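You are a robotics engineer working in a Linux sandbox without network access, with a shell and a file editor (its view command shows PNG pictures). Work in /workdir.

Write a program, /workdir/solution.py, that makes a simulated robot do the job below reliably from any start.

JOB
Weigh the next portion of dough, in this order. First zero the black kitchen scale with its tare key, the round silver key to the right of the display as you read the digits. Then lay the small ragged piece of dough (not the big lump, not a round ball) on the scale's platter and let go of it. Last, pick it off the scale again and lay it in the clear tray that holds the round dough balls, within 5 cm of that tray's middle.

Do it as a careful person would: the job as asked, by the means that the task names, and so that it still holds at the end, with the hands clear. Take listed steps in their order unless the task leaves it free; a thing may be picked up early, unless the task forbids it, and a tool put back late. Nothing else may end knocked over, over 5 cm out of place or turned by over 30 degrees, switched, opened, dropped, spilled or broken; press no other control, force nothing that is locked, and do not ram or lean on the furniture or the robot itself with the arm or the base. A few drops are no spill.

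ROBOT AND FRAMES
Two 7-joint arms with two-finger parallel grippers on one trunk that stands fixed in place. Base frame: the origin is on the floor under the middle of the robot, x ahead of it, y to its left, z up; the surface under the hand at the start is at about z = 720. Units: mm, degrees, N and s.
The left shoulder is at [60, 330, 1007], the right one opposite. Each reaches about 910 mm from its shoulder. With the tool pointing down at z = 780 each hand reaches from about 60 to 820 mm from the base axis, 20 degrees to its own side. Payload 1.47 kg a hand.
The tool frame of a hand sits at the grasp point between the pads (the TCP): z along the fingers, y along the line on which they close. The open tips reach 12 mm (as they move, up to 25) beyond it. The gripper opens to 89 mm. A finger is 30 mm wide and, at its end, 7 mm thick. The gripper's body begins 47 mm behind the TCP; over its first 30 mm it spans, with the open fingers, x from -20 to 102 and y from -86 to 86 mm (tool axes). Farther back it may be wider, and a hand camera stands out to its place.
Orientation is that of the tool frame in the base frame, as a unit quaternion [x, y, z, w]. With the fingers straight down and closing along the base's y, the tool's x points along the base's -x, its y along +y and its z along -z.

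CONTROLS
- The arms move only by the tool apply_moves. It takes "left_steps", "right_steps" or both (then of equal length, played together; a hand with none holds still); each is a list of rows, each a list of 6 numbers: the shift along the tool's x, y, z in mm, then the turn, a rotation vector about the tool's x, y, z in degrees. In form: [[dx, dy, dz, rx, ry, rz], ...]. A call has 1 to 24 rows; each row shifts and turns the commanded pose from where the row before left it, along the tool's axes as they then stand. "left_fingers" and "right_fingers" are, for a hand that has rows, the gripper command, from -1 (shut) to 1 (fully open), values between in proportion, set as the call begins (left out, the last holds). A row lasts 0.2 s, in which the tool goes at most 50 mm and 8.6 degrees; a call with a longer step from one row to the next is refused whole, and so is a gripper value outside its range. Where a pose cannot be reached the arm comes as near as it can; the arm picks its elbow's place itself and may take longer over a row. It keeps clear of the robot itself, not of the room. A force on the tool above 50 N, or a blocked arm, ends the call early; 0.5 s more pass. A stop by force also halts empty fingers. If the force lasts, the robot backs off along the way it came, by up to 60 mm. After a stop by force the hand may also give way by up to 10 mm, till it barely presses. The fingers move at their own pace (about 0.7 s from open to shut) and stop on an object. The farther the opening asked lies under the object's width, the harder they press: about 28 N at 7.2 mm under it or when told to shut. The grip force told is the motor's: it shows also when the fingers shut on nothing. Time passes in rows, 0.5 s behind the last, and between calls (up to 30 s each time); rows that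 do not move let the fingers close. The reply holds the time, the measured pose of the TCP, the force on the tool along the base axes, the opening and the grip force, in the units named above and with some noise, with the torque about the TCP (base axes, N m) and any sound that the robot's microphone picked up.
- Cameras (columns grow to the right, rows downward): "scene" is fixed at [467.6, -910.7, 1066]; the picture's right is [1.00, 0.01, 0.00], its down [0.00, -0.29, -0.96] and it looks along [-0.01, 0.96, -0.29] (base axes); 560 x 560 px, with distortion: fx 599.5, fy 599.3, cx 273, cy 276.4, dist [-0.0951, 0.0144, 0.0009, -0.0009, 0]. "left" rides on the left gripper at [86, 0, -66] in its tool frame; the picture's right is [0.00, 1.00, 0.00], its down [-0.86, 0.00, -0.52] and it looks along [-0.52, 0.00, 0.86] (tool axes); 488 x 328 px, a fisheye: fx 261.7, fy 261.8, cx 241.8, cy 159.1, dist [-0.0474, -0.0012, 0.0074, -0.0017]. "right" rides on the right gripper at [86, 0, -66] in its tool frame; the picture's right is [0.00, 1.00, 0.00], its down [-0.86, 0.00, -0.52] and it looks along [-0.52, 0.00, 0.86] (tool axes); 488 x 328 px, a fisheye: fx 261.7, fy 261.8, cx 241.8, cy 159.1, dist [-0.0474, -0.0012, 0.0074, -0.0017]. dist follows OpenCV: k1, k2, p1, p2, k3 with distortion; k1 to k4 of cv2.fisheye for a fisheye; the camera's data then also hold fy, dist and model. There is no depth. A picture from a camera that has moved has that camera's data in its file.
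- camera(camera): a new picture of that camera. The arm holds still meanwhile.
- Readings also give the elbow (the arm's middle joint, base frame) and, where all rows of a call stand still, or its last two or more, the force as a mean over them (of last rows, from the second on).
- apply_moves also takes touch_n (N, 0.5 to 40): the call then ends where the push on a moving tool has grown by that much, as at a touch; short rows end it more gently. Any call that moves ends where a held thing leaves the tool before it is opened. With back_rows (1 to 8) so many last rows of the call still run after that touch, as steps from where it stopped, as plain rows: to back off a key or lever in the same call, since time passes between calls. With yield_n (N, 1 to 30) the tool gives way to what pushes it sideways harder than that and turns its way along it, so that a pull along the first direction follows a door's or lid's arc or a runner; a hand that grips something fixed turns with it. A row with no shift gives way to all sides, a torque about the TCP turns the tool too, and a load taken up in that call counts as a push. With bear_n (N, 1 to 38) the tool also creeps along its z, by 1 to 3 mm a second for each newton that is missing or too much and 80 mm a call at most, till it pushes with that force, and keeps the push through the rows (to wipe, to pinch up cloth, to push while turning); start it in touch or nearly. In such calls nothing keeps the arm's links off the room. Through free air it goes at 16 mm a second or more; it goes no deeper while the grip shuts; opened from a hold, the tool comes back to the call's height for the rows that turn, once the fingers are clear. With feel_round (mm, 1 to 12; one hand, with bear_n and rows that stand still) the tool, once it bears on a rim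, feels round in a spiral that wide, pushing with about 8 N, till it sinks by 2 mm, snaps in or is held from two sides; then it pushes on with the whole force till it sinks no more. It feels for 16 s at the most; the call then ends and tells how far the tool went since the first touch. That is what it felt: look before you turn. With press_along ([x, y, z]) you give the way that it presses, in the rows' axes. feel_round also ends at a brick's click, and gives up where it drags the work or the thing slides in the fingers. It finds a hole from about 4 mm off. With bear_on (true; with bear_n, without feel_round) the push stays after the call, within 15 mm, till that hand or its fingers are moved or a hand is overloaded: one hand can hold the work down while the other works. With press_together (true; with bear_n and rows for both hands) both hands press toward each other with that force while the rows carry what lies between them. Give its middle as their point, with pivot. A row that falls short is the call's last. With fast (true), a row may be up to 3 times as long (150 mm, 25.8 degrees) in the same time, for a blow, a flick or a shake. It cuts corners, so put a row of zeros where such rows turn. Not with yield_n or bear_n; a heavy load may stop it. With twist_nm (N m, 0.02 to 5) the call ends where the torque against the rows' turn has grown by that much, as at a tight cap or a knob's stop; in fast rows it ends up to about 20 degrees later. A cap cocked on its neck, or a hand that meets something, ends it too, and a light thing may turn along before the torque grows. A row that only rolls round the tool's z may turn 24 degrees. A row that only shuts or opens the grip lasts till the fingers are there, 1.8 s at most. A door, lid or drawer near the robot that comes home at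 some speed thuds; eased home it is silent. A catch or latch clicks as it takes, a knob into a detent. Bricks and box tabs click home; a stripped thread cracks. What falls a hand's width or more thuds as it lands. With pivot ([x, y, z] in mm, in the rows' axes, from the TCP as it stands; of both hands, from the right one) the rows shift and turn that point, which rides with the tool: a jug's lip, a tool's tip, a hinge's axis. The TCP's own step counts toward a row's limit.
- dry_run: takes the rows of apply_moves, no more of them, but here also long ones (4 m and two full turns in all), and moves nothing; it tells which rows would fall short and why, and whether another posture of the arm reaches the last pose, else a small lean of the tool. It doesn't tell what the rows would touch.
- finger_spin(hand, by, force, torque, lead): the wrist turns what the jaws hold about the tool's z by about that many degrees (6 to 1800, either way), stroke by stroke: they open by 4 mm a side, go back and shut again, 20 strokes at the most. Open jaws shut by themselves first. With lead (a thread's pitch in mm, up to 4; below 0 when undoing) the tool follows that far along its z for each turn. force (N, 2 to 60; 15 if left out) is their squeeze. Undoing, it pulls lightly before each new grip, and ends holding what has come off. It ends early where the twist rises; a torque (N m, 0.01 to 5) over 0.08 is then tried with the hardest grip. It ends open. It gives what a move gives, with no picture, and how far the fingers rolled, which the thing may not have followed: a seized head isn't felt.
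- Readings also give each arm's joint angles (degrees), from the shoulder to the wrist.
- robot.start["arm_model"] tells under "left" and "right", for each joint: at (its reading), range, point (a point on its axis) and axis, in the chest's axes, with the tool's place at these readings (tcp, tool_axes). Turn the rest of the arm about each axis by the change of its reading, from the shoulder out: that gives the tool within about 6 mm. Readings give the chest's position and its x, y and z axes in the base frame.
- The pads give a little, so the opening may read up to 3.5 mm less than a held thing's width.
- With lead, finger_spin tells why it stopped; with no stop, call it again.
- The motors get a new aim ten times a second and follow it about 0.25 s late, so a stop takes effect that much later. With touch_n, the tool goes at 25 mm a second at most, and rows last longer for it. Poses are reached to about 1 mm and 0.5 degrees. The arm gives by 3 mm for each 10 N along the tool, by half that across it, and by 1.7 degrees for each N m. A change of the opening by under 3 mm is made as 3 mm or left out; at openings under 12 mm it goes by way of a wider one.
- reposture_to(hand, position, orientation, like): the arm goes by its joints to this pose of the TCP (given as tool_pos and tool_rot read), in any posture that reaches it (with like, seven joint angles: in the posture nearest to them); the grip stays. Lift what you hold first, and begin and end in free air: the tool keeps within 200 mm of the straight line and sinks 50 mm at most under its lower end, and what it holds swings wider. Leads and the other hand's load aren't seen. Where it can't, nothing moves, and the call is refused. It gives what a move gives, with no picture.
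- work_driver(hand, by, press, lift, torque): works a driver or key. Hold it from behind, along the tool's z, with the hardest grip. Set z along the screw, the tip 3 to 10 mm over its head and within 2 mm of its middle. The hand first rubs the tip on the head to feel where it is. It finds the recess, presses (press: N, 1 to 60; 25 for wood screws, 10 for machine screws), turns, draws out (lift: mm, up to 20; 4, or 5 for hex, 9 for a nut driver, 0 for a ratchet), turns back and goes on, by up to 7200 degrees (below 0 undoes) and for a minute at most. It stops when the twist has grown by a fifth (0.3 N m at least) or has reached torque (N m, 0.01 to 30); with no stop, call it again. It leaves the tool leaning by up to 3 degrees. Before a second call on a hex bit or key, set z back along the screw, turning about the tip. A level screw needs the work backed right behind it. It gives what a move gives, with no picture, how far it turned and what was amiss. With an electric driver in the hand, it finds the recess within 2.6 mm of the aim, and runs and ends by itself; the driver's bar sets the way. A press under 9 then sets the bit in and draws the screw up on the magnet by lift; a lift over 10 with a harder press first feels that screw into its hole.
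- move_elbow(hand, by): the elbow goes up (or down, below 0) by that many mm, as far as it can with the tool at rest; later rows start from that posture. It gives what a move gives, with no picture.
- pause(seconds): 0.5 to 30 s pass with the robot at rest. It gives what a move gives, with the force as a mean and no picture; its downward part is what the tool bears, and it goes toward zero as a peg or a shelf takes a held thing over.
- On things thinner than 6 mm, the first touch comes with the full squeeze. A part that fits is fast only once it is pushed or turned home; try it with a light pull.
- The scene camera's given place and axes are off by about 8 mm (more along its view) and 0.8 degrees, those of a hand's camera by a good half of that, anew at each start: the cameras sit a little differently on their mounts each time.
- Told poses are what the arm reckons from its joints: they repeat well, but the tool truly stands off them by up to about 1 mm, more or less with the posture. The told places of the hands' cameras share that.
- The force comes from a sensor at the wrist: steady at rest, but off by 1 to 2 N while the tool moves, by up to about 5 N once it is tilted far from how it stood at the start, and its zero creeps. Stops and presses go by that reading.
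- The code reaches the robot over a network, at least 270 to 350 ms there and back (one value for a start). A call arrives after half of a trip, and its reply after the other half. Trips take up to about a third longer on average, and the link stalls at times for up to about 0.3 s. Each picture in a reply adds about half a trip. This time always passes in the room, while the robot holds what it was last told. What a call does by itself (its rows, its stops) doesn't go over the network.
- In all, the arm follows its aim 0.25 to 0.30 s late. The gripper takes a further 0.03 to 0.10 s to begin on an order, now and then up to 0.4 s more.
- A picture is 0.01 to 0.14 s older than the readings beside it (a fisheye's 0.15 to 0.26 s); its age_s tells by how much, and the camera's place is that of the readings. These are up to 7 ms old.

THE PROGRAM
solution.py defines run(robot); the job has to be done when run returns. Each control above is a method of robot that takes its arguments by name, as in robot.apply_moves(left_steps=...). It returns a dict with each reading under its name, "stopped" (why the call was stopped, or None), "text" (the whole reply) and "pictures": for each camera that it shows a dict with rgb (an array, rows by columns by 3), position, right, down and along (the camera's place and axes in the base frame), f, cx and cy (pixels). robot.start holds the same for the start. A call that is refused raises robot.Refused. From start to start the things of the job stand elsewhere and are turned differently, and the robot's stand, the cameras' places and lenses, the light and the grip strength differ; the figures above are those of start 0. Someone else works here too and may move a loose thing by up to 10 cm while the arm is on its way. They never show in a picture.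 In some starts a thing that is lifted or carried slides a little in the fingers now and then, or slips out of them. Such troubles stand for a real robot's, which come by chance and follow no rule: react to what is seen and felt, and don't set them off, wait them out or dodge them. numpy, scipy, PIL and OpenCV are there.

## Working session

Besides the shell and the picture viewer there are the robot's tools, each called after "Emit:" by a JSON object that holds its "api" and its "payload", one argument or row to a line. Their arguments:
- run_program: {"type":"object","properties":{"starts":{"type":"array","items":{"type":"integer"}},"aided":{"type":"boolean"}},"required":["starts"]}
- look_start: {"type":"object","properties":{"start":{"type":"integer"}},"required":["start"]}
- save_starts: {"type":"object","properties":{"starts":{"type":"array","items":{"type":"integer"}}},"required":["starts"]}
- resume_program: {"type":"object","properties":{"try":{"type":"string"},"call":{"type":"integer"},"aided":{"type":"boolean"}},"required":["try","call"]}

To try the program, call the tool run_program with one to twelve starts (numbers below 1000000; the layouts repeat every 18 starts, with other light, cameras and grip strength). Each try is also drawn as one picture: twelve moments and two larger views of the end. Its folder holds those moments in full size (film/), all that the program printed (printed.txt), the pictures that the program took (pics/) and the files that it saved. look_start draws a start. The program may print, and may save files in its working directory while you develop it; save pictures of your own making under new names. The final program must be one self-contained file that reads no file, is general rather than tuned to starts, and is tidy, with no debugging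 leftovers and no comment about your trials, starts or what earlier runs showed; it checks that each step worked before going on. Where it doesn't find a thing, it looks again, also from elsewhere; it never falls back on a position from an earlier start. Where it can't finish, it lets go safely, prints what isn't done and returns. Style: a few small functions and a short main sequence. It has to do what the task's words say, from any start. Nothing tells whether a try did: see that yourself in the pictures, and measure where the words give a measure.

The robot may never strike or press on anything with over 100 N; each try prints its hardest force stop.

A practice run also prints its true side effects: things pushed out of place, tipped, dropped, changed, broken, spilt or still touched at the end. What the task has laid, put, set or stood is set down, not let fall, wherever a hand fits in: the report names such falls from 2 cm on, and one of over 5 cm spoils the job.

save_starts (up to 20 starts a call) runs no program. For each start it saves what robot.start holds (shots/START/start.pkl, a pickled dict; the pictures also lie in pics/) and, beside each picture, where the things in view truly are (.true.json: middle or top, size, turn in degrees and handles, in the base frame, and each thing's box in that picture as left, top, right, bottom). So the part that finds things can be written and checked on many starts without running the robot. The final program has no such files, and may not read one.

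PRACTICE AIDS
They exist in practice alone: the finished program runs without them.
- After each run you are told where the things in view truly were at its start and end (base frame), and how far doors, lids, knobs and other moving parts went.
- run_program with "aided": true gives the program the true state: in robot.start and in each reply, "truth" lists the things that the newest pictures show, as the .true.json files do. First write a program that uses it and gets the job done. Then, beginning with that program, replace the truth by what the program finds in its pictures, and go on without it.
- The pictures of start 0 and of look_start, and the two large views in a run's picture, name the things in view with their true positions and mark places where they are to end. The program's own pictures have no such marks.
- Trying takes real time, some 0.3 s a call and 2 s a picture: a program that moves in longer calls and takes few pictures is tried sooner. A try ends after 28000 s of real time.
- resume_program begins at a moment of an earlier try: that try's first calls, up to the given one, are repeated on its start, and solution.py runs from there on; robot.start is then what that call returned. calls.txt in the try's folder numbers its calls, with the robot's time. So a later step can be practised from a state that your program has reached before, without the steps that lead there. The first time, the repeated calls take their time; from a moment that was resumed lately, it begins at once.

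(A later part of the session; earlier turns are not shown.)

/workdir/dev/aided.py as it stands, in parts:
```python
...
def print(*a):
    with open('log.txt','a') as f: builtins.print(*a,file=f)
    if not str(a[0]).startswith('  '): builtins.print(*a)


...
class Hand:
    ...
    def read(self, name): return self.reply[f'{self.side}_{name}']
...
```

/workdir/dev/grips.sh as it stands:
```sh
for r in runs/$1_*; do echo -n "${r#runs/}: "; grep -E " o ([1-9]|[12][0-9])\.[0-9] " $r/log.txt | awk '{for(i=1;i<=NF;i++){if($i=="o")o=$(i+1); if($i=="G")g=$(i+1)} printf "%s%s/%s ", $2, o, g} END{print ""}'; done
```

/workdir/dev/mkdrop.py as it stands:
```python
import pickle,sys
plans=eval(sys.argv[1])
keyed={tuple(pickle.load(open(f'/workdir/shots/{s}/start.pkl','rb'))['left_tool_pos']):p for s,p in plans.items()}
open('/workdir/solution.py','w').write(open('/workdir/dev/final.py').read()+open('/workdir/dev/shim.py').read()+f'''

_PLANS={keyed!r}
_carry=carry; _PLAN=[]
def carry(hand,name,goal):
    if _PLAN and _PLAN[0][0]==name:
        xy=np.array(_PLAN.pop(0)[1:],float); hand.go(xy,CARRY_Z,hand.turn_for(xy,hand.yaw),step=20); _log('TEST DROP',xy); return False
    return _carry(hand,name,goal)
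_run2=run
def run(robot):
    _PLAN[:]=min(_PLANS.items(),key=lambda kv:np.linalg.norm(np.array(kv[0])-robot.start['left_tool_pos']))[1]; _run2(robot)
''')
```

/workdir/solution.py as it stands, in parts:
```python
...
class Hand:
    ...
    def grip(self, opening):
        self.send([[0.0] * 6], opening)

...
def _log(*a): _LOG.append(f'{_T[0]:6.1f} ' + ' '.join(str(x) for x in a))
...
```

Emit:
{"api": "run_program", "payload": {
  "starts": [123453,234574,50,555555,666667,777779]
}}

```text
start 123453: the program ran to its end; ended at 119 s after 67 calls; force stops 0; side effects: none; picture: runs/029_start123453/film.png
truly, at the start (base frame, mm): tare key middle [427.0, 3.0, 741.0], slid to -0.0 (shut 0.0, open 2.0); torn dough piece middle [499.0, 222.0, 727.0]; scale platter top [530.0, 50.0, 748.0], turned -90.0 degrees; free part of the ball tray top [637.0, -378.0, 723.0], turned 98.0 degrees; kitchen scale middle [500.0, 50.0, 734.0], turned -90.0 degrees; power key middle [427.0, 97.0, 741.0], slid to -0.0 (shut 0.0, open 2.0); dough lump middle [796.0, 305.0, 746.0]; dough tray middle [803.0, 274.0, 728.0], turned 88.0 degrees; ball tray middle [672.0, -373.0, 728.0], turned 98.0 degrees
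truly, at the end (base frame, mm): tare key middle [427.0, 3.0, 741.0], slid to -0.0 (shut 0.0, open 2.0); torn dough piece middle [671.0, -378.0, 733.0]; scale platter top [531.0, 50.0, 748.0], turned -90.0 degrees; free part of the ball tray top [637.0, -378.0, 723.0], turned 98.0 degrees; ball tray middle [672.0, -373.0, 728.0], turned 98.0 degrees; dough ball middle [778.0, -267.0, 735.0]; dough ball middle [772.0, -237.0, 735.0]; dough ball middle [784.0, -296.0, 735.0]; dough ball middle [789.0, -326.0, 735.0]; dough ball middle [794.0, -354.0, 735.0]; dough ball middle [799.0, -384.0, 735.0]; dough ball middle [812.0, -263.0, 735.0]; dough ball middle [807.0, -233.0, 735.0]; dough ball middle [817.0, -293.0, 734.0]; dough ball middle [820.0, -322.0, 734.0]; dough ball middle [804.0, -414.0, 735.0]
truly, parts that move: tare key slides from 0 (shut) to 2 (open) mm: -0 at the start, -0 to 1.5 on the way, -0 at the end; power key slides from 0 (shut) to 2 (open) mm: -0 at the start, -0 to -0 on the way, -0 at the end
Done: the scale was tared, and the piece was weighed and lies in the tray.

start 234574: the program ran to its end; ended at 129 s after 67 calls; force stops 0; side effects: none; picture: runs/029_start234574/film.png
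truly, at the start (base frame, mm): tare key middle [377.0, -47.0, 741.0], slid to -0.0 (shut 0.0, open 2.0); torn dough piece middle [449.0, 172.0, 727.0]; scale platter top [480.0, 0.0, 748.0], turned -90.0 degrees; free part of the ball tray top [661.0, -276.0, 723.0], turned -95.0 degrees; dough ball middle [474.0, -229.0, 735.0]; dough ball middle [472.0, -259.0, 735.0]; dough ball middle [505.0, -233.0, 735.0]; dough ball middle [503.0, -263.0, 735.0]; dough ball middle [477.0, -199.0, 735.0]; dough ball middle [507.0, -203.0, 735.0]; dough ball middle [470.0, -289.0, 734.0]; dough ball middle [501.0, -292.0, 735.0]; dough ball middle [480.0, -170.0, 735.0]; dough ball middle [510.0, -173.0, 735.0]; dough ball middle [467.0, -318.0, 734.0]; dough ball middle [500.0, -323.0, 735.0]
truly, at the end (base frame, mm): tare key middle [377.0, -46.0, 741.0], slid to -0.0 (shut 0.0, open 2.0); torn dough piece middle [625.0, -274.0, 733.0]; scale platter top [481.0, 0.0, 748.0], turned -90.0 degrees; free part of the ball tray top [661.0, -276.0, 723.0], turned -95.0 degrees; dough ball middle [507.0, -203.0, 735.0]; dough ball middle [505.0, -233.0, 735.0]; dough ball middle [477.0, -199.0, 735.0]; dough ball middle [510.0, -173.0, 735.0]; dough ball middle [474.0, -229.0, 735.0]; dough ball middle [480.0, -170.0, 735.0]; dough ball middle [503.0, -263.0, 735.0]; dough ball middle [472.0, -259.0, 735.0]; dough ball middle [513.0, -144.0, 735.0]; dough ball middle [483.0, -140.0, 735.0]; dough ball middle [501.0, -292.0, 735.0]; dough ball middle [470.0, -289.0, 734.0]
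truly, parts that move: tare key slides from 0 (shut) to 2 (open) mm: -0 at the start, -0 to 1.5 on the way, -0 at the end; power key slides from 0 (shut) to 2 (open) mm: -0 at the start, -0 to -0 on the way, -0 at the end
Done: the scale was tared, and the piece was weighed and lies in the tray.

start 50: the program ran to its end; ended at 104 s after 60 calls; force stops 0; side effects: none; picture: runs/029_start50/film.png
truly, at the start (base frame, mm): tare key middle [377.0, 103.0, 741.0], slid to -0.0 (shut 0.0, open 2.0); torn dough piece middle [449.0, 322.0, 727.0]; scale platter top [480.0, 150.0, 748.0], turned -90.0 degrees; free part of the ball tray top [687.0, -301.0, 723.0], turned 179.0 degrees; power key middle [377.0, 197.0, 741.0], slid to -0.0 (shut 0.0, open 2.0); kitchen scale middle [450.0, 150.0, 734.0], turned -90.0 degrees; dough ball middle [568.0, -146.0, 735.0]; dough ball middle [570.0, -111.0, 735.0]; dough ball middle [598.0, -145.0, 735.0]; dough ball middle [600.0, -111.0, 735.0]; dough ball middle [628.0, -143.0, 735.0]; dough ball middle [630.0, -111.0, 734.0]; dough lump middle [746.0, 405.0, 746.0]; dough ball middle [658.0, -143.0, 735.0]; dough ball middle [659.0, -112.0, 734.0]; dough tray middle [753.0, 374.0, 728.0], turned 88.0 degrees
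truly, at the end (base frame, mm): tare key middle [378.0, 103.0, 741.0], slid to -0.0 (shut 0.0, open 2.0); torn dough piece middle [685.0, -267.0, 733.0]; scale platter top [481.0, 150.0, 748.0], turned -90.0 degrees; free part of the ball tray top [687.0, -301.0, 723.0], turned 179.0 degrees; dough ball middle [568.0, -146.0, 735.0]; dough ball middle [598.0, -145.0, 735.0]; dough ball middle [628.0, -143.0, 735.0]; dough ball middle [570.0, -111.0, 735.0]; dough ball middle [600.0, -111.0, 735.0]; dough ball middle [658.0, -143.0, 735.0]; dough ball middle [630.0, -111.0, 734.0]; dough ball middle [659.0, -112.0, 734.0]; dough ball middle [688.0, -142.0, 735.0]; ball tray middle [687.0, -266.0, 728.0], turned 179.0 degrees; dough ball middle [689.0, -111.0, 735.0]; dough ball middle [718.0, -142.0, 735.0]
truly, parts that move: tare key slides from 0 (shut) to 2 (open) mm: -0 at the start, -0 to 1.5 on the way, -0 at the end; power key slides from 0 (shut) to 2 (open) mm: -0 at the start, -0 to -0 on the way, -0 at the end
Done: the scale was tared, and the piece was weighed and lies in the tray.

start 555555: the program ran to its end; ended at 106 s after 65 calls; force stops 0; side effects: none; picture: runs/029_start555555/film.png
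truly, at the start (base frame, mm): tare key middle [377.0, 53.0, 741.0], slid to -0.0 (shut 0.0, open 2.0); torn dough piece middle [449.0, 272.0, 727.0]; scale platter top [481.0, 100.0, 748.0], turned -90.0 degrees; free part of the ball tray top [641.0, -256.0, 723.0], turned 75.0 degrees; power key middle [377.0, 147.0, 741.0], slid to -0.0 (shut 0.0, open 2.0); kitchen scale middle [451.0, 100.0, 734.0], turned -90.0 degrees; ball tray middle [675.0, -265.0, 728.0], turned 75.0 degrees
truly, at the end (base frame, mm): tare key middle [378.0, 53.0, 741.0], slid to -0.0 (shut 0.0, open 2.0); torn dough piece middle [674.0, -268.0, 734.0]; scale platter top [481.0, 100.0, 748.0], turned -90.0 degrees; free part of the ball tray top [641.0, -256.0, 723.0], turned 75.0 degrees; ball tray middle [675.0, -265.0, 728.0], turned 75.0 degrees; dough ball middle [801.0, -267.0, 735.0]; dough ball middle [795.0, -296.0, 735.0]; dough ball middle [808.0, -238.0, 735.0]; dough ball middle [787.0, -325.0, 735.0]; dough ball middle [814.0, -208.0, 735.0]; dough ball middle [780.0, -354.0, 735.0]; dough ball middle [820.0, -179.0, 735.0]; power key middle [377.0, 147.0, 741.0], slid to -0.0 (shut 0.0, open 2.0); dough ball middle [772.0, -383.0, 735.0]; dough ball middle [831.0, -276.0, 734.0]; dough ball middle [824.0, -305.0, 735.0]
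truly, parts that move: tare key slides from 0 (shut) to 2 (open) mm: -0 at the start, -0 to 1.5 on the way, -0 at the end; power key slides from 0 (shut) to 2 (open) mm: -0 at the start, -0 to -0 on the way, -0 at the end
Done: the scale was tared, and the piece was weighed and lies in the tray.

start 666667: the program ran to its end; ended at 114 s after 64 calls; force stops 0; side effects: none; picture: runs/029_start666667/film.png
truly, at the start (base frame, mm): tare key middle [377.0, 53.0, 741.0], slid to -0.0 (shut 0.0, open 2.0); torn dough piece middle [449.0, 272.0, 727.0]; scale platter top [480.0, 100.0, 748.0], turned -90.0 degrees; free part of the ball tray top [758.0, -199.0, 723.0], turned 8.0 degrees; ball tray middle [762.0, -234.0, 728.0], turned 8.0 degrees; power key middle [377.0, 147.0, 741.0], slid to -0.0 (shut 0.0, open 2.0); dough ball middle [661.0, -372.0, 735.0]; dough ball middle [690.0, -369.0, 735.0]; kitchen scale middle [450.0, 100.0, 734.0], turned -90.0 degrees; dough ball middle [720.0, -365.0, 735.0]; dough ball middle [663.0, -403.0, 735.0]; dough ball middle [749.0, -361.0, 735.0]; dough ball middle [693.0, -399.0, 735.0]; dough ball middle [723.0, -395.0, 735.0]; dough ball middle [779.0, -356.0, 735.0]; dough ball middle [752.0, -391.0, 735.0]
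truly, at the end (base frame, mm): tare key middle [377.0, 53.0, 741.0], slid to -0.0 (shut 0.0, open 2.0); torn dough piece middle [763.0, -238.0, 732.0]; scale platter top [480.0, 100.0, 748.0], turned -90.0 degrees; free part of the ball tray top [758.0, -199.0, 723.0], turned 8.0 degrees; ball tray middle [762.0, -234.0, 728.0], turned 8.0 degrees; dough ball middle [661.0, -372.0, 735.0]; dough ball middle [690.0, -369.0, 735.0]; dough ball middle [720.0, -365.0, 735.0]; dough ball middle [749.0, -361.0, 735.0]; dough ball middle [663.0, -403.0, 735.0]; dough ball middle [693.0, -399.0, 735.0]; dough ball middle [779.0, -356.0, 735.0]; dough ball middle [723.0, -395.0, 735.0]; dough ball middle [752.0, -391.0, 735.0]; dough ball middle [808.0, -351.0, 735.0]; dough ball middle [782.0, -387.0, 735.0]
truly, parts that move: tare key slides from 0 (shut) to 2 (open) mm: -0 at the start, -0 to 1.5 on the way, -0 at the end; power key slides from 0 (shut) to 2 (open) mm: -0 at the start, -0 to -0 on the way, -0 at the end
Done: the scale was tared, and the piece was weighed and lies in the tray.

start 777779: the program ran to its end; ended at 107 s after 62 calls; force stops 0; side effects: none; picture: runs/029_start777779/film.png
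truly, at the start (base frame, mm): tare key middle [377.0, 103.0, 741.0], slid to -0.0 (shut 0.0, open 2.0); torn dough piece middle [449.0, 322.0, 727.0]; scale platter top [480.0, 150.0, 748.0], turned -90.0 degrees; free part of the ball tray top [798.0, -175.0, 723.0], turned -19.0 degrees; dough ball middle [633.0, -286.0, 735.0]; power key middle [377.0, 197.0, 741.0], slid to -0.0 (shut 0.0, open 2.0); kitchen scale middle [450.0, 150.0, 734.0], turned -90.0 degrees; dough ball middle [622.0, -314.0, 735.0]; dough ball middle [661.0, -296.0, 735.0]; dough ball middle [650.0, -324.0, 735.0]; dough ball middle [689.0, -306.0, 735.0]; dough ball middle [678.0, -334.0, 735.0]; dough ball middle [717.0, -315.0, 735.0]; ball tray middle [786.0, -208.0, 728.0], turned -19.0 degrees; dough ball middle [706.0, -344.0, 735.0]; dough ball middle [746.0, -325.0, 735.0]
truly, at the end (base frame, mm): tare key middle [378.0, 103.0, 741.0], slid to -0.0 (shut 0.0, open 2.0); torn dough piece middle [783.0, -209.0, 733.0]; scale platter top [481.0, 150.0, 748.0], turned -90.0 degrees; free part of the ball tray top [798.0, -175.0, 723.0], turned -19.0 degrees; dough ball middle [633.0, -286.0, 735.0]; dough ball middle [661.0, -296.0, 735.0]; dough ball middle [689.0, -306.0, 735.0]; dough ball middle [622.0, -314.0, 735.0]; dough ball middle [650.0, -324.0, 735.0]; dough ball middle [717.0, -315.0, 735.0]; ball tray middle [786.0, -208.0, 728.0], turned -19.0 degrees; dough ball middle [678.0, -334.0, 735.0]; dough ball middle [746.0, -325.0, 735.0]; dough ball middle [706.0, -344.0, 735.0]; dough ball middle [735.0, -353.0, 735.0]; dough ball middle [774.0, -333.0, 735.0]
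truly, parts that move: tare key slides from 0 (shut) to 2 (open) mm: -0 at the start, -0 to 1.5 on the way, -0 at the end; power key slides from 0 (shut) to 2 (open) mm: -0 at the start, -0 to -0 on the way, -0 at the end
Done: the scale was tared, and the piece was weighed and lies in the tray.
```

```bash
cd /workdir && bash dev/grips.sh 029; python3 - <<'EOF'
p='dev/mkdrop.py'; s=open(p).read()
s=s.replace("_log('TEST DROP',xy); return False","_log('TEST DROP',xy); o=hand.opening; hand.grip(o+30); hand.grip(o)")
open(p,'w').write(s)
EOF
python3 dev/mkdrop.py "{1:[('tray',560,-40)], 3:[('platter',455,235),('tray',620,-200)], 7:[('tray',520,20),('tray',610,-170)]}"; tail -9 solution.py
```

```text
029_start123453: l18.7/1.2 l18.7/0.7 l18.4/0.7 l18.7/0.4 r15.6/0.8 r12.9/2.3 r12.2/1.4 r12.2/1.3 r12.2/1.5 
029_start234574: l18.7/0.6 l15.6/1.9 l15.1/0.8 l15.1/0.8 l15.1/1.3 r13.3/1.4 r12.7/1.7 r12.7/1.0 r12.7/0.4 
029_start50: l19.2/1.4 l19.2/0.6 l19.2/0.7 l19.2/0.5 r14.3/2.7 r14.0/1.2 r13.5/0.5 r14.0/0.8 
029_start555555: l21.1/1.0 l18.3/1.1 l15.3/1.5 l14.8/1.4 l14.8/0.4 l14.8/0.2 r13.6/1.0 r11.6/2.9 r11.2/2.5 r10.8/1.3 r11.2/2.0 
029_start666667: l19.9/1.3 l19.9/0.2 l19.9/0.5 l19.9/0.7 r14.5/2.5 r14.1/1.3 r14.1/0.8 r14.1/1.0 
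029_start777779: l18.9/1.2 l18.5/0.7 l18.5/0.5 l18.5/1.0 r13.7/2.2 r13.2/1.2 r13.2/0.9 r13.2/1.2 
_PLANS={(406.6, 220.7, 1031.6): [('tray', 560, -40)], (487.1, 251.9, 974.7): [('platter', 455, 235), ('tray', 620, -200)], (457.1, 295.9, 979.6): [('tray', 520, 20), ('tray', 610, -170)]}
_carry=carry; _PLAN=[]
def carry(hand,name,goal):
    if _PLAN and _PLAN[0][0]==name:
        xy=np.array(_PLAN.pop(0)[1:],float); hand.go(xy,CARRY_Z,hand.turn_for(xy,hand.yaw),step=20); _log('TEST DROP',xy); o=hand.opening; hand.grip(o+30); hand.grip(o)
    return _carry(hand,name,goal)
_run2=run
def run(robot):
    _PLAN[:]=min(_PLANS.items(),key=lambda kv:np.linalg.norm(np.array(kv[0])-robot.start['left_tool_pos']))[1]; _run2(robot)
```

Emit:
{"api": "run_program", "payload": {
  "starts": [1,3,7]
}}

```text
start 1: the program ran to its end; ended at 165 s after 91 calls; force stops 0; side effects: none; picture: runs/030_start1/film.png
truly, at the start (base frame, mm): tare key middle [377.0, 53.0, 741.0], slid to -0.0 (shut 0.0, open 2.0); torn dough piece middle [449.0, 272.0, 727.0]; scale platter top [480.0, 100.0, 748.0], turned -90.0 degrees; free part of the ball tray top [758.0, -199.0, 723.0], turned 8.0 degrees; ball tray middle [762.0, -234.0, 728.0], turned 8.0 degrees; power key middle [377.0, 147.0, 741.0], slid to -0.0 (shut 0.0, open 2.0); dough ball middle [661.0, -372.0, 735.0]; dough ball middle [690.0, -369.0, 735.0]; kitchen scale middle [450.0, 100.0, 734.0], turned -90.0 degrees; dough ball middle [720.0, -365.0, 735.0]; dough ball middle [749.0, -361.0, 735.0]; dough ball middle [663.0, -403.0, 735.0]; dough ball middle [779.0, -356.0, 735.0]; dough ball middle [693.0, -399.0, 735.0]; dough ball middle [723.0, -395.0, 735.0]; dough ball middle [808.0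, -351.0, 735.0]
truly, at the end (base frame, mm): tare key middle [378.0, 53.0, 741.0], slid to -0.0 (shut 0.0, open 2.0); torn dough piece middle [762.0, -233.0, 731.0]; scale platter top [481.0, 100.0, 748.0], turned -90.0 degrees; free part of the ball tray top [758.0, -199.0, 723.0], turned 8.0 degrees; ball tray middle [762.0, -234.0, 728.0], turned 8.0 degrees; dough ball middle [661.0, -372.0, 735.0]; dough ball middle [690.0, -369.0, 735.0]; dough ball middle [720.0, -365.0, 735.0]; dough ball middle [749.0, -361.0, 735.0]; dough ball middle [663.0, -403.0, 735.0]; dough ball middle [693.0, -399.0, 735.0]; dough ball middle [779.0, -356.0, 735.0]; dough ball middle [723.0, -395.0, 735.0]; dough ball middle [752.0, -391.0, 735.0]; dough ball middle [808.0, -351.0, 735.0]; dough ball middle [782.0, -387.0, 735.0]
truly, parts that move: tare key slides from 0 (shut) to 2 (open) mm: -0 at the start, -0 to 1.5 on the way, -0 at the end; power key slides from 0 (shut) to 2 (open) mm: -0 at the start, -0 to -0 on the way, -0 at the end
Done: the scale was tared, and the piece was weighed and lies in the tray.

start 3: the program ran to its end; ended at 221 s after 126 calls; force stops 0; side effects: none; picture: runs/030_start3/film.png
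truly, at the start (base frame, mm): tare key middle [377.0, 53.0, 741.0], slid to -0.0 (shut 0.0, open 2.0); torn dough piece middle [449.0, 272.0, 727.0]; scale platter top [480.0, 100.0, 748.0], turned -90.0 degrees; free part of the ball tray top [641.0, -256.0, 723.0], turned 75.0 degrees; ball tray middle [675.0, -265.0, 728.0], turned 75.0 degrees; power key middle [377.0, 147.0, 741.0], slid to -0.0 (shut 0.0, open 2.0); kitchen scale middle [450.0, 100.0, 734.0], turned -90.0 degrees; dough ball middle [795.0, -295.0, 735.0]; dough ball middle [801.0, -267.0, 735.0]; dough ball middle [788.0, -325.0, 735.0]; dough ball middle [808.0, -237.0, 735.0]; dough ball middle [780.0, -353.0, 735.0]; dough ball middle [814.0, -208.0, 735.0]; dough ball middle [772.0, -383.0, 735.0]; dough ball middle [820.0, -178.0, 735.0]; dough ball middle [824.0, -305.0, 735.0]
truly, at the end (base frame, mm): tare key middle [377.0, 53.0, 741.0], slid to -0.0 (shut 0.0, open 2.0); torn dough piece middle [678.0, -266.0, 728.0]; scale platter top [481.0, 100.0, 748.0], turned -90.0 degrees; free part of the ball tray top [642.0, -256.0, 723.0], turned 75.0 degrees; ball tray middle [675.0, -265.0, 728.0], turned 75.0 degrees; dough ball middle [801.0, -267.0, 735.0]; dough ball middle [795.0, -295.0, 735.0]; dough ball middle [808.0, -237.0, 735.0]; dough ball middle [814.0, -208.0, 735.0]; dough ball middle [788.0, -325.0, 735.0]; dough ball middle [780.0, -353.0, 735.0]; dough ball middle [820.0, -178.0, 735.0]; power key middle [377.0, 147.0, 741.0], slid to -0.0 (shut 0.0, open 2.0); dough ball middle [773.0, -383.0, 735.0]; dough ball middle [832.0, -275.0, 734.0]; dough ball middle [825.0, -305.0, 735.0]
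truly, parts that move: tare key slides from 0 (shut) to 2 (open) mm: -0 at the start, -0 to 1.5 on the way, -0 at the end; power key slides from 0 (shut) to 2 (open) mm: -0 at the start, -0 to -0 on the way, -0 at the end
Done: the scale was tared, and the piece was weighed and lies in the tray.

start 7: the program ran to its end; ended at 205 s after 113 calls; force stops 0; side effects: none; picture: runs/030_start7/film.png
truly, at the start (base frame, mm): tare key middle [377.0, 53.0, 741.0], slid to -0.0 (shut 0.0, open 2.0); torn dough piece middle [449.0, 272.0, 727.0]; scale platter top [480.0, 100.0, 748.0], turned -90.0 degrees; free part of the ball tray top [638.0, -216.0, 723.0], turned 73.0 degrees; ball tray middle [671.0, -227.0, 728.0], turned 73.0 degrees; power key middle [377.0, 147.0, 741.0], slid to -0.0 (shut 0.0, open 2.0); kitchen scale middle [450.0, 100.0, 734.0], turned -90.0 degrees; dough ball middle [789.0, -262.0, 735.0]; dough ball middle [797.0, -234.0, 735.0]; dough ball middle [781.0, -291.0, 735.0]; dough ball middle [805.0, -204.0, 735.0]; dough ball middle [773.0, -319.0, 735.0]; dough ball middle [812.0, -175.0, 735.0]; dough ball middle [764.0, -348.0, 735.0]; dough ball middle [819.0, -146.0, 735.0]; dough lump middle [746.0, 355.0, 746.0]
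truly, at the end (base frame, mm): tare key middle [377.0, 53.0, 741.0], slid to -0.0 (shut 0.0, open 2.0); torn dough piece middle [671.0, -227.0, 733.0]; scale platter top [480.0, 100.0, 748.0], turned -90.0 degrees; free part of the ball tray top [638.0, -216.0, 723.0], turned 73.0 degrees; ball tray middle [671.0, -227.0, 728.0], turned 73.0 degrees; dough ball middle [790.0, -262.0, 735.0]; dough ball middle [797.0, -234.0, 735.0]; dough ball middle [781.0, -291.0, 735.0]; dough ball middle [805.0, -204.0, 735.0]; dough ball middle [773.0, -319.0, 735.0]; dough ball middle [812.0, -175.0, 735.0]; dough ball middle [764.0, -348.0, 735.0]; power key middle [377.0, 147.0, 741.0], slid to -0.0 (shut 0.0, open 2.0); dough ball middle [819.0, -146.0, 735.0]; dough ball middle [755.0, -377.0, 735.0]; dough ball middle [819.0, -272.0, 735.0]
truly, parts that move: tare key slides from 0 (shut) to 2 (open) mm: -0 at the start, -0 to 1.5 on the way, -0 at the end; power key slides from 0 (shut) to 2 (open) mm: -0 at the start, -0 to -0 on the way, -0 at the end
Done: the scale was tared, and the piece was weighed and lies in the tray.
```

```bash
cd /workdir; ls runs | awk -F_ '{print $1}' | uniq -c | tail -3; bash dev/grips.sh 030; cp dev/final.py solution.py; grep -nE "open\(|pickle|truth|_log|TEST|_PLAN" solution.py; awk 'length>120' solution.py; python3 -c "import solution; print('imports ok')"; rm -rf __pycache__; sed -n '1,36p;/^class Hand/,$p' solution.py
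```

```text
      4 028
      6 029
      3 030
030_start1: l18.8/1.8 l18.4/1.0 l18.4/1.1 l18.4/0.8 r13.6/2.5 r13.2/1.6 r13.2/1.0 r13.2/0.1 r13.2/0.0 r13.2/0.0 r14.0/2.8 r13.2/1.6 r13.2/0.9 r13.2/1.9 
030_start3: l18.8/1.5 l18.4/0.2 l18.4/0.1 l18.4/0.1 l18.4/0.2 l18.4/0.1 l13.2/2.4 l12.8/1.2 l12.4/1.0 l12.8/0.9 r13.2/0.7 r3.2/26.3 r10.0/0.9 r10.4/1.0 r12.8/0.0 r7.6/7.1 r6.8/5.9 r6.4/4.7 r7.2/0.0 r7.2/0.0 r7.2/0.3 r23.2/0.3 r19.6/2.0 r19.6/0.0 r19.2/0.8 r19.6/0.3 
030_start7: l19.2/1.8 l19.2/1.2 l19.2/1.0 l19.2/0.4 r14.8/1.8 r14.5/1.0 r14.5/1.1 r14.5/0.1 r14.5/0.1 r14.5/0.1 r27.5/0.7 r24.0/0.3 r18.8/1.5 r18.8/0.5 r18.8/0.5 r18.8/0.2 r18.8/0.0 r18.8/0.1 r15.2/1.9 r15.2/1.0 r15.2/1.0 r15.2/1.4 
imports ok
"""Tare the kitchen scale, weigh the torn piece of dough, then lay it in the tray of dough balls.

Lengths are in mm and angles in degrees, in the base frame unless said otherwise.
"""
from collections import namedtuple

import cv2
import numpy as np
from scipy import ndimage
from scipy.spatial.transform import Rotation

TABLE_Z = 720.0
KEY_Z, PLATTER_Z = TABLE_Z + 22, TABLE_Z + 28
TRAY_FLOOR_Z, TRAY_RIM_Z = TABLE_Z + 3, TABLE_Z + 15

# Shapes in their own axes. The scale's first axis points up the digits, its second to their left.
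SCALE_SHAPE, TRAY_SHAPE = (107, 79, 50), (181, 145, 15)  # half length, half width, corner radius
TARE_KEY, POWER_KEY, PLATTER = (-74, -47), (-74, 47), (30, 0)
BALL_PITCH, PIECE_HEIGHT = 30, 18

SHOULDER, ARM_LENGTH, HAND_LENGTH = (60, 330, 1007), 705, 272
WORK_POSTURE, WRIST_RANGE = [0, 0, 0, 110, 0, 70, -150], (-150, 60)
PARKING = (400, 430)
LOOKOUTS = [(490, 140), (620, -240), (420, 330), (420, -120), (750, -100), (400, 60), (700, 300), (560, -450)]

SURVEY_Z, VIEW_AHEAD = TABLE_Z + 320, 135  # from that height the picture's middle lies this far ahead of the TCP
CARRY_Z = TABLE_Z + 70  # just clear of the platter, so that a slip is only a short fall
HOVER_HEIGHT, GRASP_HEIGHT = 78, 27  # of the TCP over a surface
CLEARANCE, SQUEEZE = 32, 8.5  # opening over and under the piece's width as it looks
PINCH_FORCE, NARROWEST = 1.2, 13  # N that hold the piece; an opening below which the dough resists much harder
TOLERANCE = 30  # from the middle of the platter or the tray
TRIES = 8

Place = namedtuple('Place', 'xy angle score')
Thing = namedtuple('Thing', 'xy z angle width', defaults=[0])  # z: the surface that the hand works at

class Hand:
    """One arm, worked with the fingers pointing down. Its yaw is the way that its camera faces."""

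    def __init__(self, robot, side):
        self.robot, self.side, self.sign = robot, side, 1 if side == 'left' else -1
        self.shoulder, self.parking = (np.array([x, self.sign * y]) for x, y in (SHOULDER[:2], PARKING))
        self.note(robot.start)
        self.camera_shift = None
        self.calibrate(robot.start['pictures'][side])

    def note(self, reply):
        self.pos = np.array(reply[f'{self.side}_tool_pos'])
        self.rot = Rotation.from_quat(reply[f'{self.side}_tool_rot'])
        self.xy, self.yaw = self.pos[:2], bearing(self.rot.apply([-1, 0, 0]))
        self.opening, self.wrist = reply[f'{self.side}_opening'], reply[f'{self.side}_joint angles'][6]
        self.grip_force = reply[f'{self.side}_grasp_force']
        self.stopped, self.heard = reply.get('stopped') or '', reply.get('heard') or ''

    def orientation(self, xy, z, yaw):
        """Fingers down, leaning outward where the arm would not reach otherwise."""
        reach = np.sqrt(ARM_LENGTH ** 2 - (z + HAND_LENGTH - SHOULDER[2]) ** 2)
        lean = np.clip(np.degrees((distance(xy, self.shoulder) - reach) / HAND_LENGTH), 0, 25)
        axis = heading(bearing(xy - self.shoulder) - 90)
        return rotation([*lean * axis, 0]) * rotation([0, 0, yaw]) * rotation([0, 180, 0])

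    def turn_for(self, xy, yaw, symmetry=360):
        """The turn that brings the hand at xy as near to that yaw as the wrist allows."""
        turns = np.arange(-360, 361)
        swing = bearing(xy - self.shoulder) - bearing(self.xy - self.shoulder)
        wrist = self.wrist + self.sign * (turns - swing)
        turns = turns[(wrist > WRIST_RANGE[0]) & (wrist < WRIST_RANGE[1])]
        miss = np.abs((self.yaw + turns - yaw + symmetry / 2) % symmetry - symmetry / 2)
        return turns[np.argmin(miss + 0.05 * np.abs(turns))]

    def rows(self, xy, z, turn, step):
        """Steps in the tool's own axes that lead straight there."""
        shift, roll = np.array([*xy, z]) - self.pos, np.array([0, 0, -turn])
        tilt = (self.orientation(xy, z, self.yaw + turn) * (self.rot * rotation(roll)).inv()).as_rotvec(degrees=True)
        count = int(max(np.linalg.norm(shift) / step, (abs(turn) + np.linalg.norm(tilt)) / 8)) + 1
        shares = np.linspace(0, 1, count + 1)[:, None]
        poses = rotation(shares * tilt) * self.rot * rotation(shares * roll)
        into_tool = poses[:-1].inv()
        return np.hstack([into_tool.apply(shift / count), (into_tool * poses[1:]).as_rotvec(degrees=True)]).tolist()

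    def send(self, rows, opening=None, **options):
        if opening is not None:
            options[f'{self.side}_fingers'] = float(np.clip(opening / 44.5 - 1, -1, 1))
        self.note(self.robot.apply_moves(**{f'{self.side}_steps': rows}, **options))

    def go(self, xy, z, turn=0, step=40, **options):
        rows = self.rows(xy, z, turn, step)
        for first in range(0, len(rows), 24):
            self.send(rows[first:first + 24], **options)
            if self.stopped:
                break

    def grip(self, opening):
        self.send([[0.0] * 6], opening)

    def pinch(self, opening, force):
        """Shut the fingers to that opening, then in small steps until the dough presses back with that force."""
        self.grip(max(opening, NARROWEST))
        for _ in range(3):
            if self.grip_force < force and self.opening > NARROWEST - 0.5:
                self.grip(self.opening - 3.1)

    def calibrate(self, picture):
        """Learn the camera's true place from the first picture that shows the open fingers well."""
        if self.camera_shift is None and self.opening > 85:
            self.camera_shift = find_camera(View(picture, self.pos, self.rot, self.opening))

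    def look(self):
        picture = self.robot.camera(camera=self.side)['pictures'][self.side]
        self.calibrate(picture)
        if self.camera_shift is not None:
            picture = dict(picture, position=picture['position'] + self.rot.apply(self.camera_shift))
        return View(picture, self.pos, self.rot, self.opening)

    def look_down_at(self, xy):
        turn = self.turn_for(xy, bearing(xy - self.shoulder))
        self.go(xy - VIEW_AHEAD * heading(self.yaw + turn), SURVEY_Z, turn, opening=89)
        return self.look()

    def park(self):
        if distance(self.xy, self.parking) > 30:
            self.go(self.parking, SURVEY_Z, self.turn_for(self.parking, self.yaw))

    def get_ready(self):
        """Park in a posture that leaves the arm its full reach."""
        self.go(self.xy, SURVEY_Z)
        orientation = self.orientation(self.parking, SURVEY_Z, self.sign * 55).as_quat().tolist()
        try:
            self.note(self.robot.reposture_to(hand=self.side, position=[*map(float, self.parking), SURVEY_Z],
                                              orientation=orientation, like=WORK_POSTURE))
        except self.robot.Refused:
            self.park()

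    def set_down(self, z):
        """Lower what is held until it rests; a touch well above the height z is felt for once more."""
        for _ in range(2):
            self.go(self.xy, TABLE_Z + 20, step=3, touch_n=2)
            if self.pos[2] < z + GRASP_HEIGHT + 10 or 'force' not in self.stopped:
                break

    def let_go(self):
        self.grip(self.opening + 30)
        self.go(self.xy, PLATTER_Z + HOVER_HEIGHT, step=15)


class Workplace:
    """Both hands, and where each thing was last seen."""

    def __init__(self, robot):
        self.hands, self.last_seen = [Hand(robot, 'left'), Hand(robot, 'right')], {}

    def hand_for(self, *points):
        """The hand that best reaches all the points; the other gets out of its way."""
        hand, other = sorted(self.hands, key=lambda hand: max(distance(hand.shoulder, xy) for xy in points))
        other.park()
        return hand

    def locate(self, name):
        """See a thing from right above it, first where it last was, then from other lookouts."""
        for spot in ([self.last_seen[name]] if name in self.last_seen else []) + list(np.array(LOOKOUTS)):
            for _ in range(3):
                thing = FINDERS[name](self.hand_for(spot).look_down_at(spot), spot)
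                if not thing or min(distance(hand.shoulder, thing.xy) for hand in self.hands) > 870:
                    break
                if distance(thing.xy, spot) < 40:
                    self.last_seen[name] = thing.xy
                    return thing
                spot = thing.xy
        raise Unfinished(f'the {name} was not found')


# ---------------------------------------------------------------- the job

def close_in(hand, name, thing, opening, symmetry):
    """Hover over a thing and see it from close by; None if it is no longer there."""
    hand.go(thing.xy, thing.z + HOVER_HEIGHT, hand.turn_for(thing.xy, thing.angle, symmetry), opening=opening)
    thing = FINDERS[name](hand.look(), thing.xy)
    return thing if thing and distance(thing.xy, hand.xy) < 35 else None


def press(hand, xy, depth):
    """Press a key with the shut fingertips, the arm's give making the force; tells whether it clicked."""
    level = KEY_Z + tip_length(0)
    hand.go(xy, level + 9)
    hand.go(xy, level - depth, step=2, touch_n=20)
    clicked = 'click' in hand.heard
    hand.go(xy, KEY_Z + HOVER_HEIGHT)
    return clicked


def tare(place):
    """Press the tare key; after each miss a little deeper, and to another side of where it seems to be."""
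    for attempt in range(TRIES):
        key = place.locate('tare key')
        hand = place.hand_for(key.xy)
        key = close_in(hand, 'tare key', key, opening=0, symmetry=360)
        if key and press(hand, key.xy + 2 * attempt * heading(135 * attempt), depth=5.5 + attempt):
            return
    raise Unfinished('the tare key did not click')


def pick(hand, piece, again):
    """Pinch the piece lightly and lift it; tells whether it came up.

    When it is tried again it may lie anywhere, so the fingers feel for the ground and pinch a little tighter.
    """
    piece = close_in(hand, 'piece', piece, opening=piece.width + CLEARANCE, symmetry=180)
    if not piece:
        return False
    hand.go(piece.xy, piece.z + 55, hand.turn_for(piece.xy, piece.angle, 180), opening=piece.width + CLEARANCE)
    hand.go(piece.xy, TABLE_Z + 15 if again else piece.z + GRASP_HEIGHT, step=3, touch_n=3)
    if hand.stopped:
        hand.go(hand.xy, hand.pos[2] + GRASP_HEIGHT - tip_length(hand.opening))
    if not hand.look().dough_between_fingers():
        return False
    hand.pinch(piece.width - SQUEEZE, PINCH_FORCE + 0.6 * again)
    hand.go(hand.xy, CARRY_Z, step=10)
    held = not hand.stopped and hand.look().dough_between_fingers()
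    if not held:
        hand.set_down(piece.z)  # shadow can hide the piece, so the fingers never open in the air
    return held


def carry(hand, name, goal):
    """Bring the piece over the goal, following it if it has been moved."""
    for _ in range(2):
        hand.go(goal.xy, CARRY_Z, hand.turn_for(goal.xy, hand.yaw), step=20)
        seen = not hand.stopped and FINDERS[name](hand.look(), goal.xy)
        if not (seen and 20 < distance(seen.xy, goal.xy) < 130 and heading(seen.angle) @ heading(goal.angle) > 0.8):
            return
        goal = seen


def transfer(place, name):
    """Lay the piece in the middle of the platter or the tray, anew until it is seen lying there."""
    for attempt in range(TRIES + 1):
        piece, goal = place.locate('piece'), place.locate(name)
        if distance(piece.xy, goal.xy) < TOLERANCE:
            return
        if attempt < TRIES:
            hand = place.hand_for(piece.xy, goal.xy)
            if pick(hand, piece, again=attempt > 0):
                carry(hand, name, goal)
                hand.set_down(goal.z)
            hand.let_go()
            place.last_seen['piece'] = hand.xy
    raise Unfinished(f'the piece did not get to the middle of the {name}')


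def withdraw(place):
    """Set down whatever a hand may still hold and get the hands clear."""
    for hand in place.hands:
        if hand.pos[2] < PLATTER_Z + HOVER_HEIGHT - 10:
            if hand.look().dough_between_fingers():
                hand.set_down(TABLE_Z)
            hand.let_go()


def run(robot):
    place = Workplace(robot)
    to_do = ['tare the scale', 'lay the piece on the platter', 'lay the piece in the tray']
    try:
        for hand in place.hands:
            hand.get_ready()
        tare(place)
        to_do.pop(0)
        transfer(place, 'platter')
        to_do.pop(0)
        transfer(place, 'tray')
        print('Done: the scale was tared, and the piece was weighed and lies in the tray.')
    except (Unfinished, robot.Refused) as reason:
        print(f'Not done: {"; ".join(to_do)} ({reason}).')
        withdraw(place)
```

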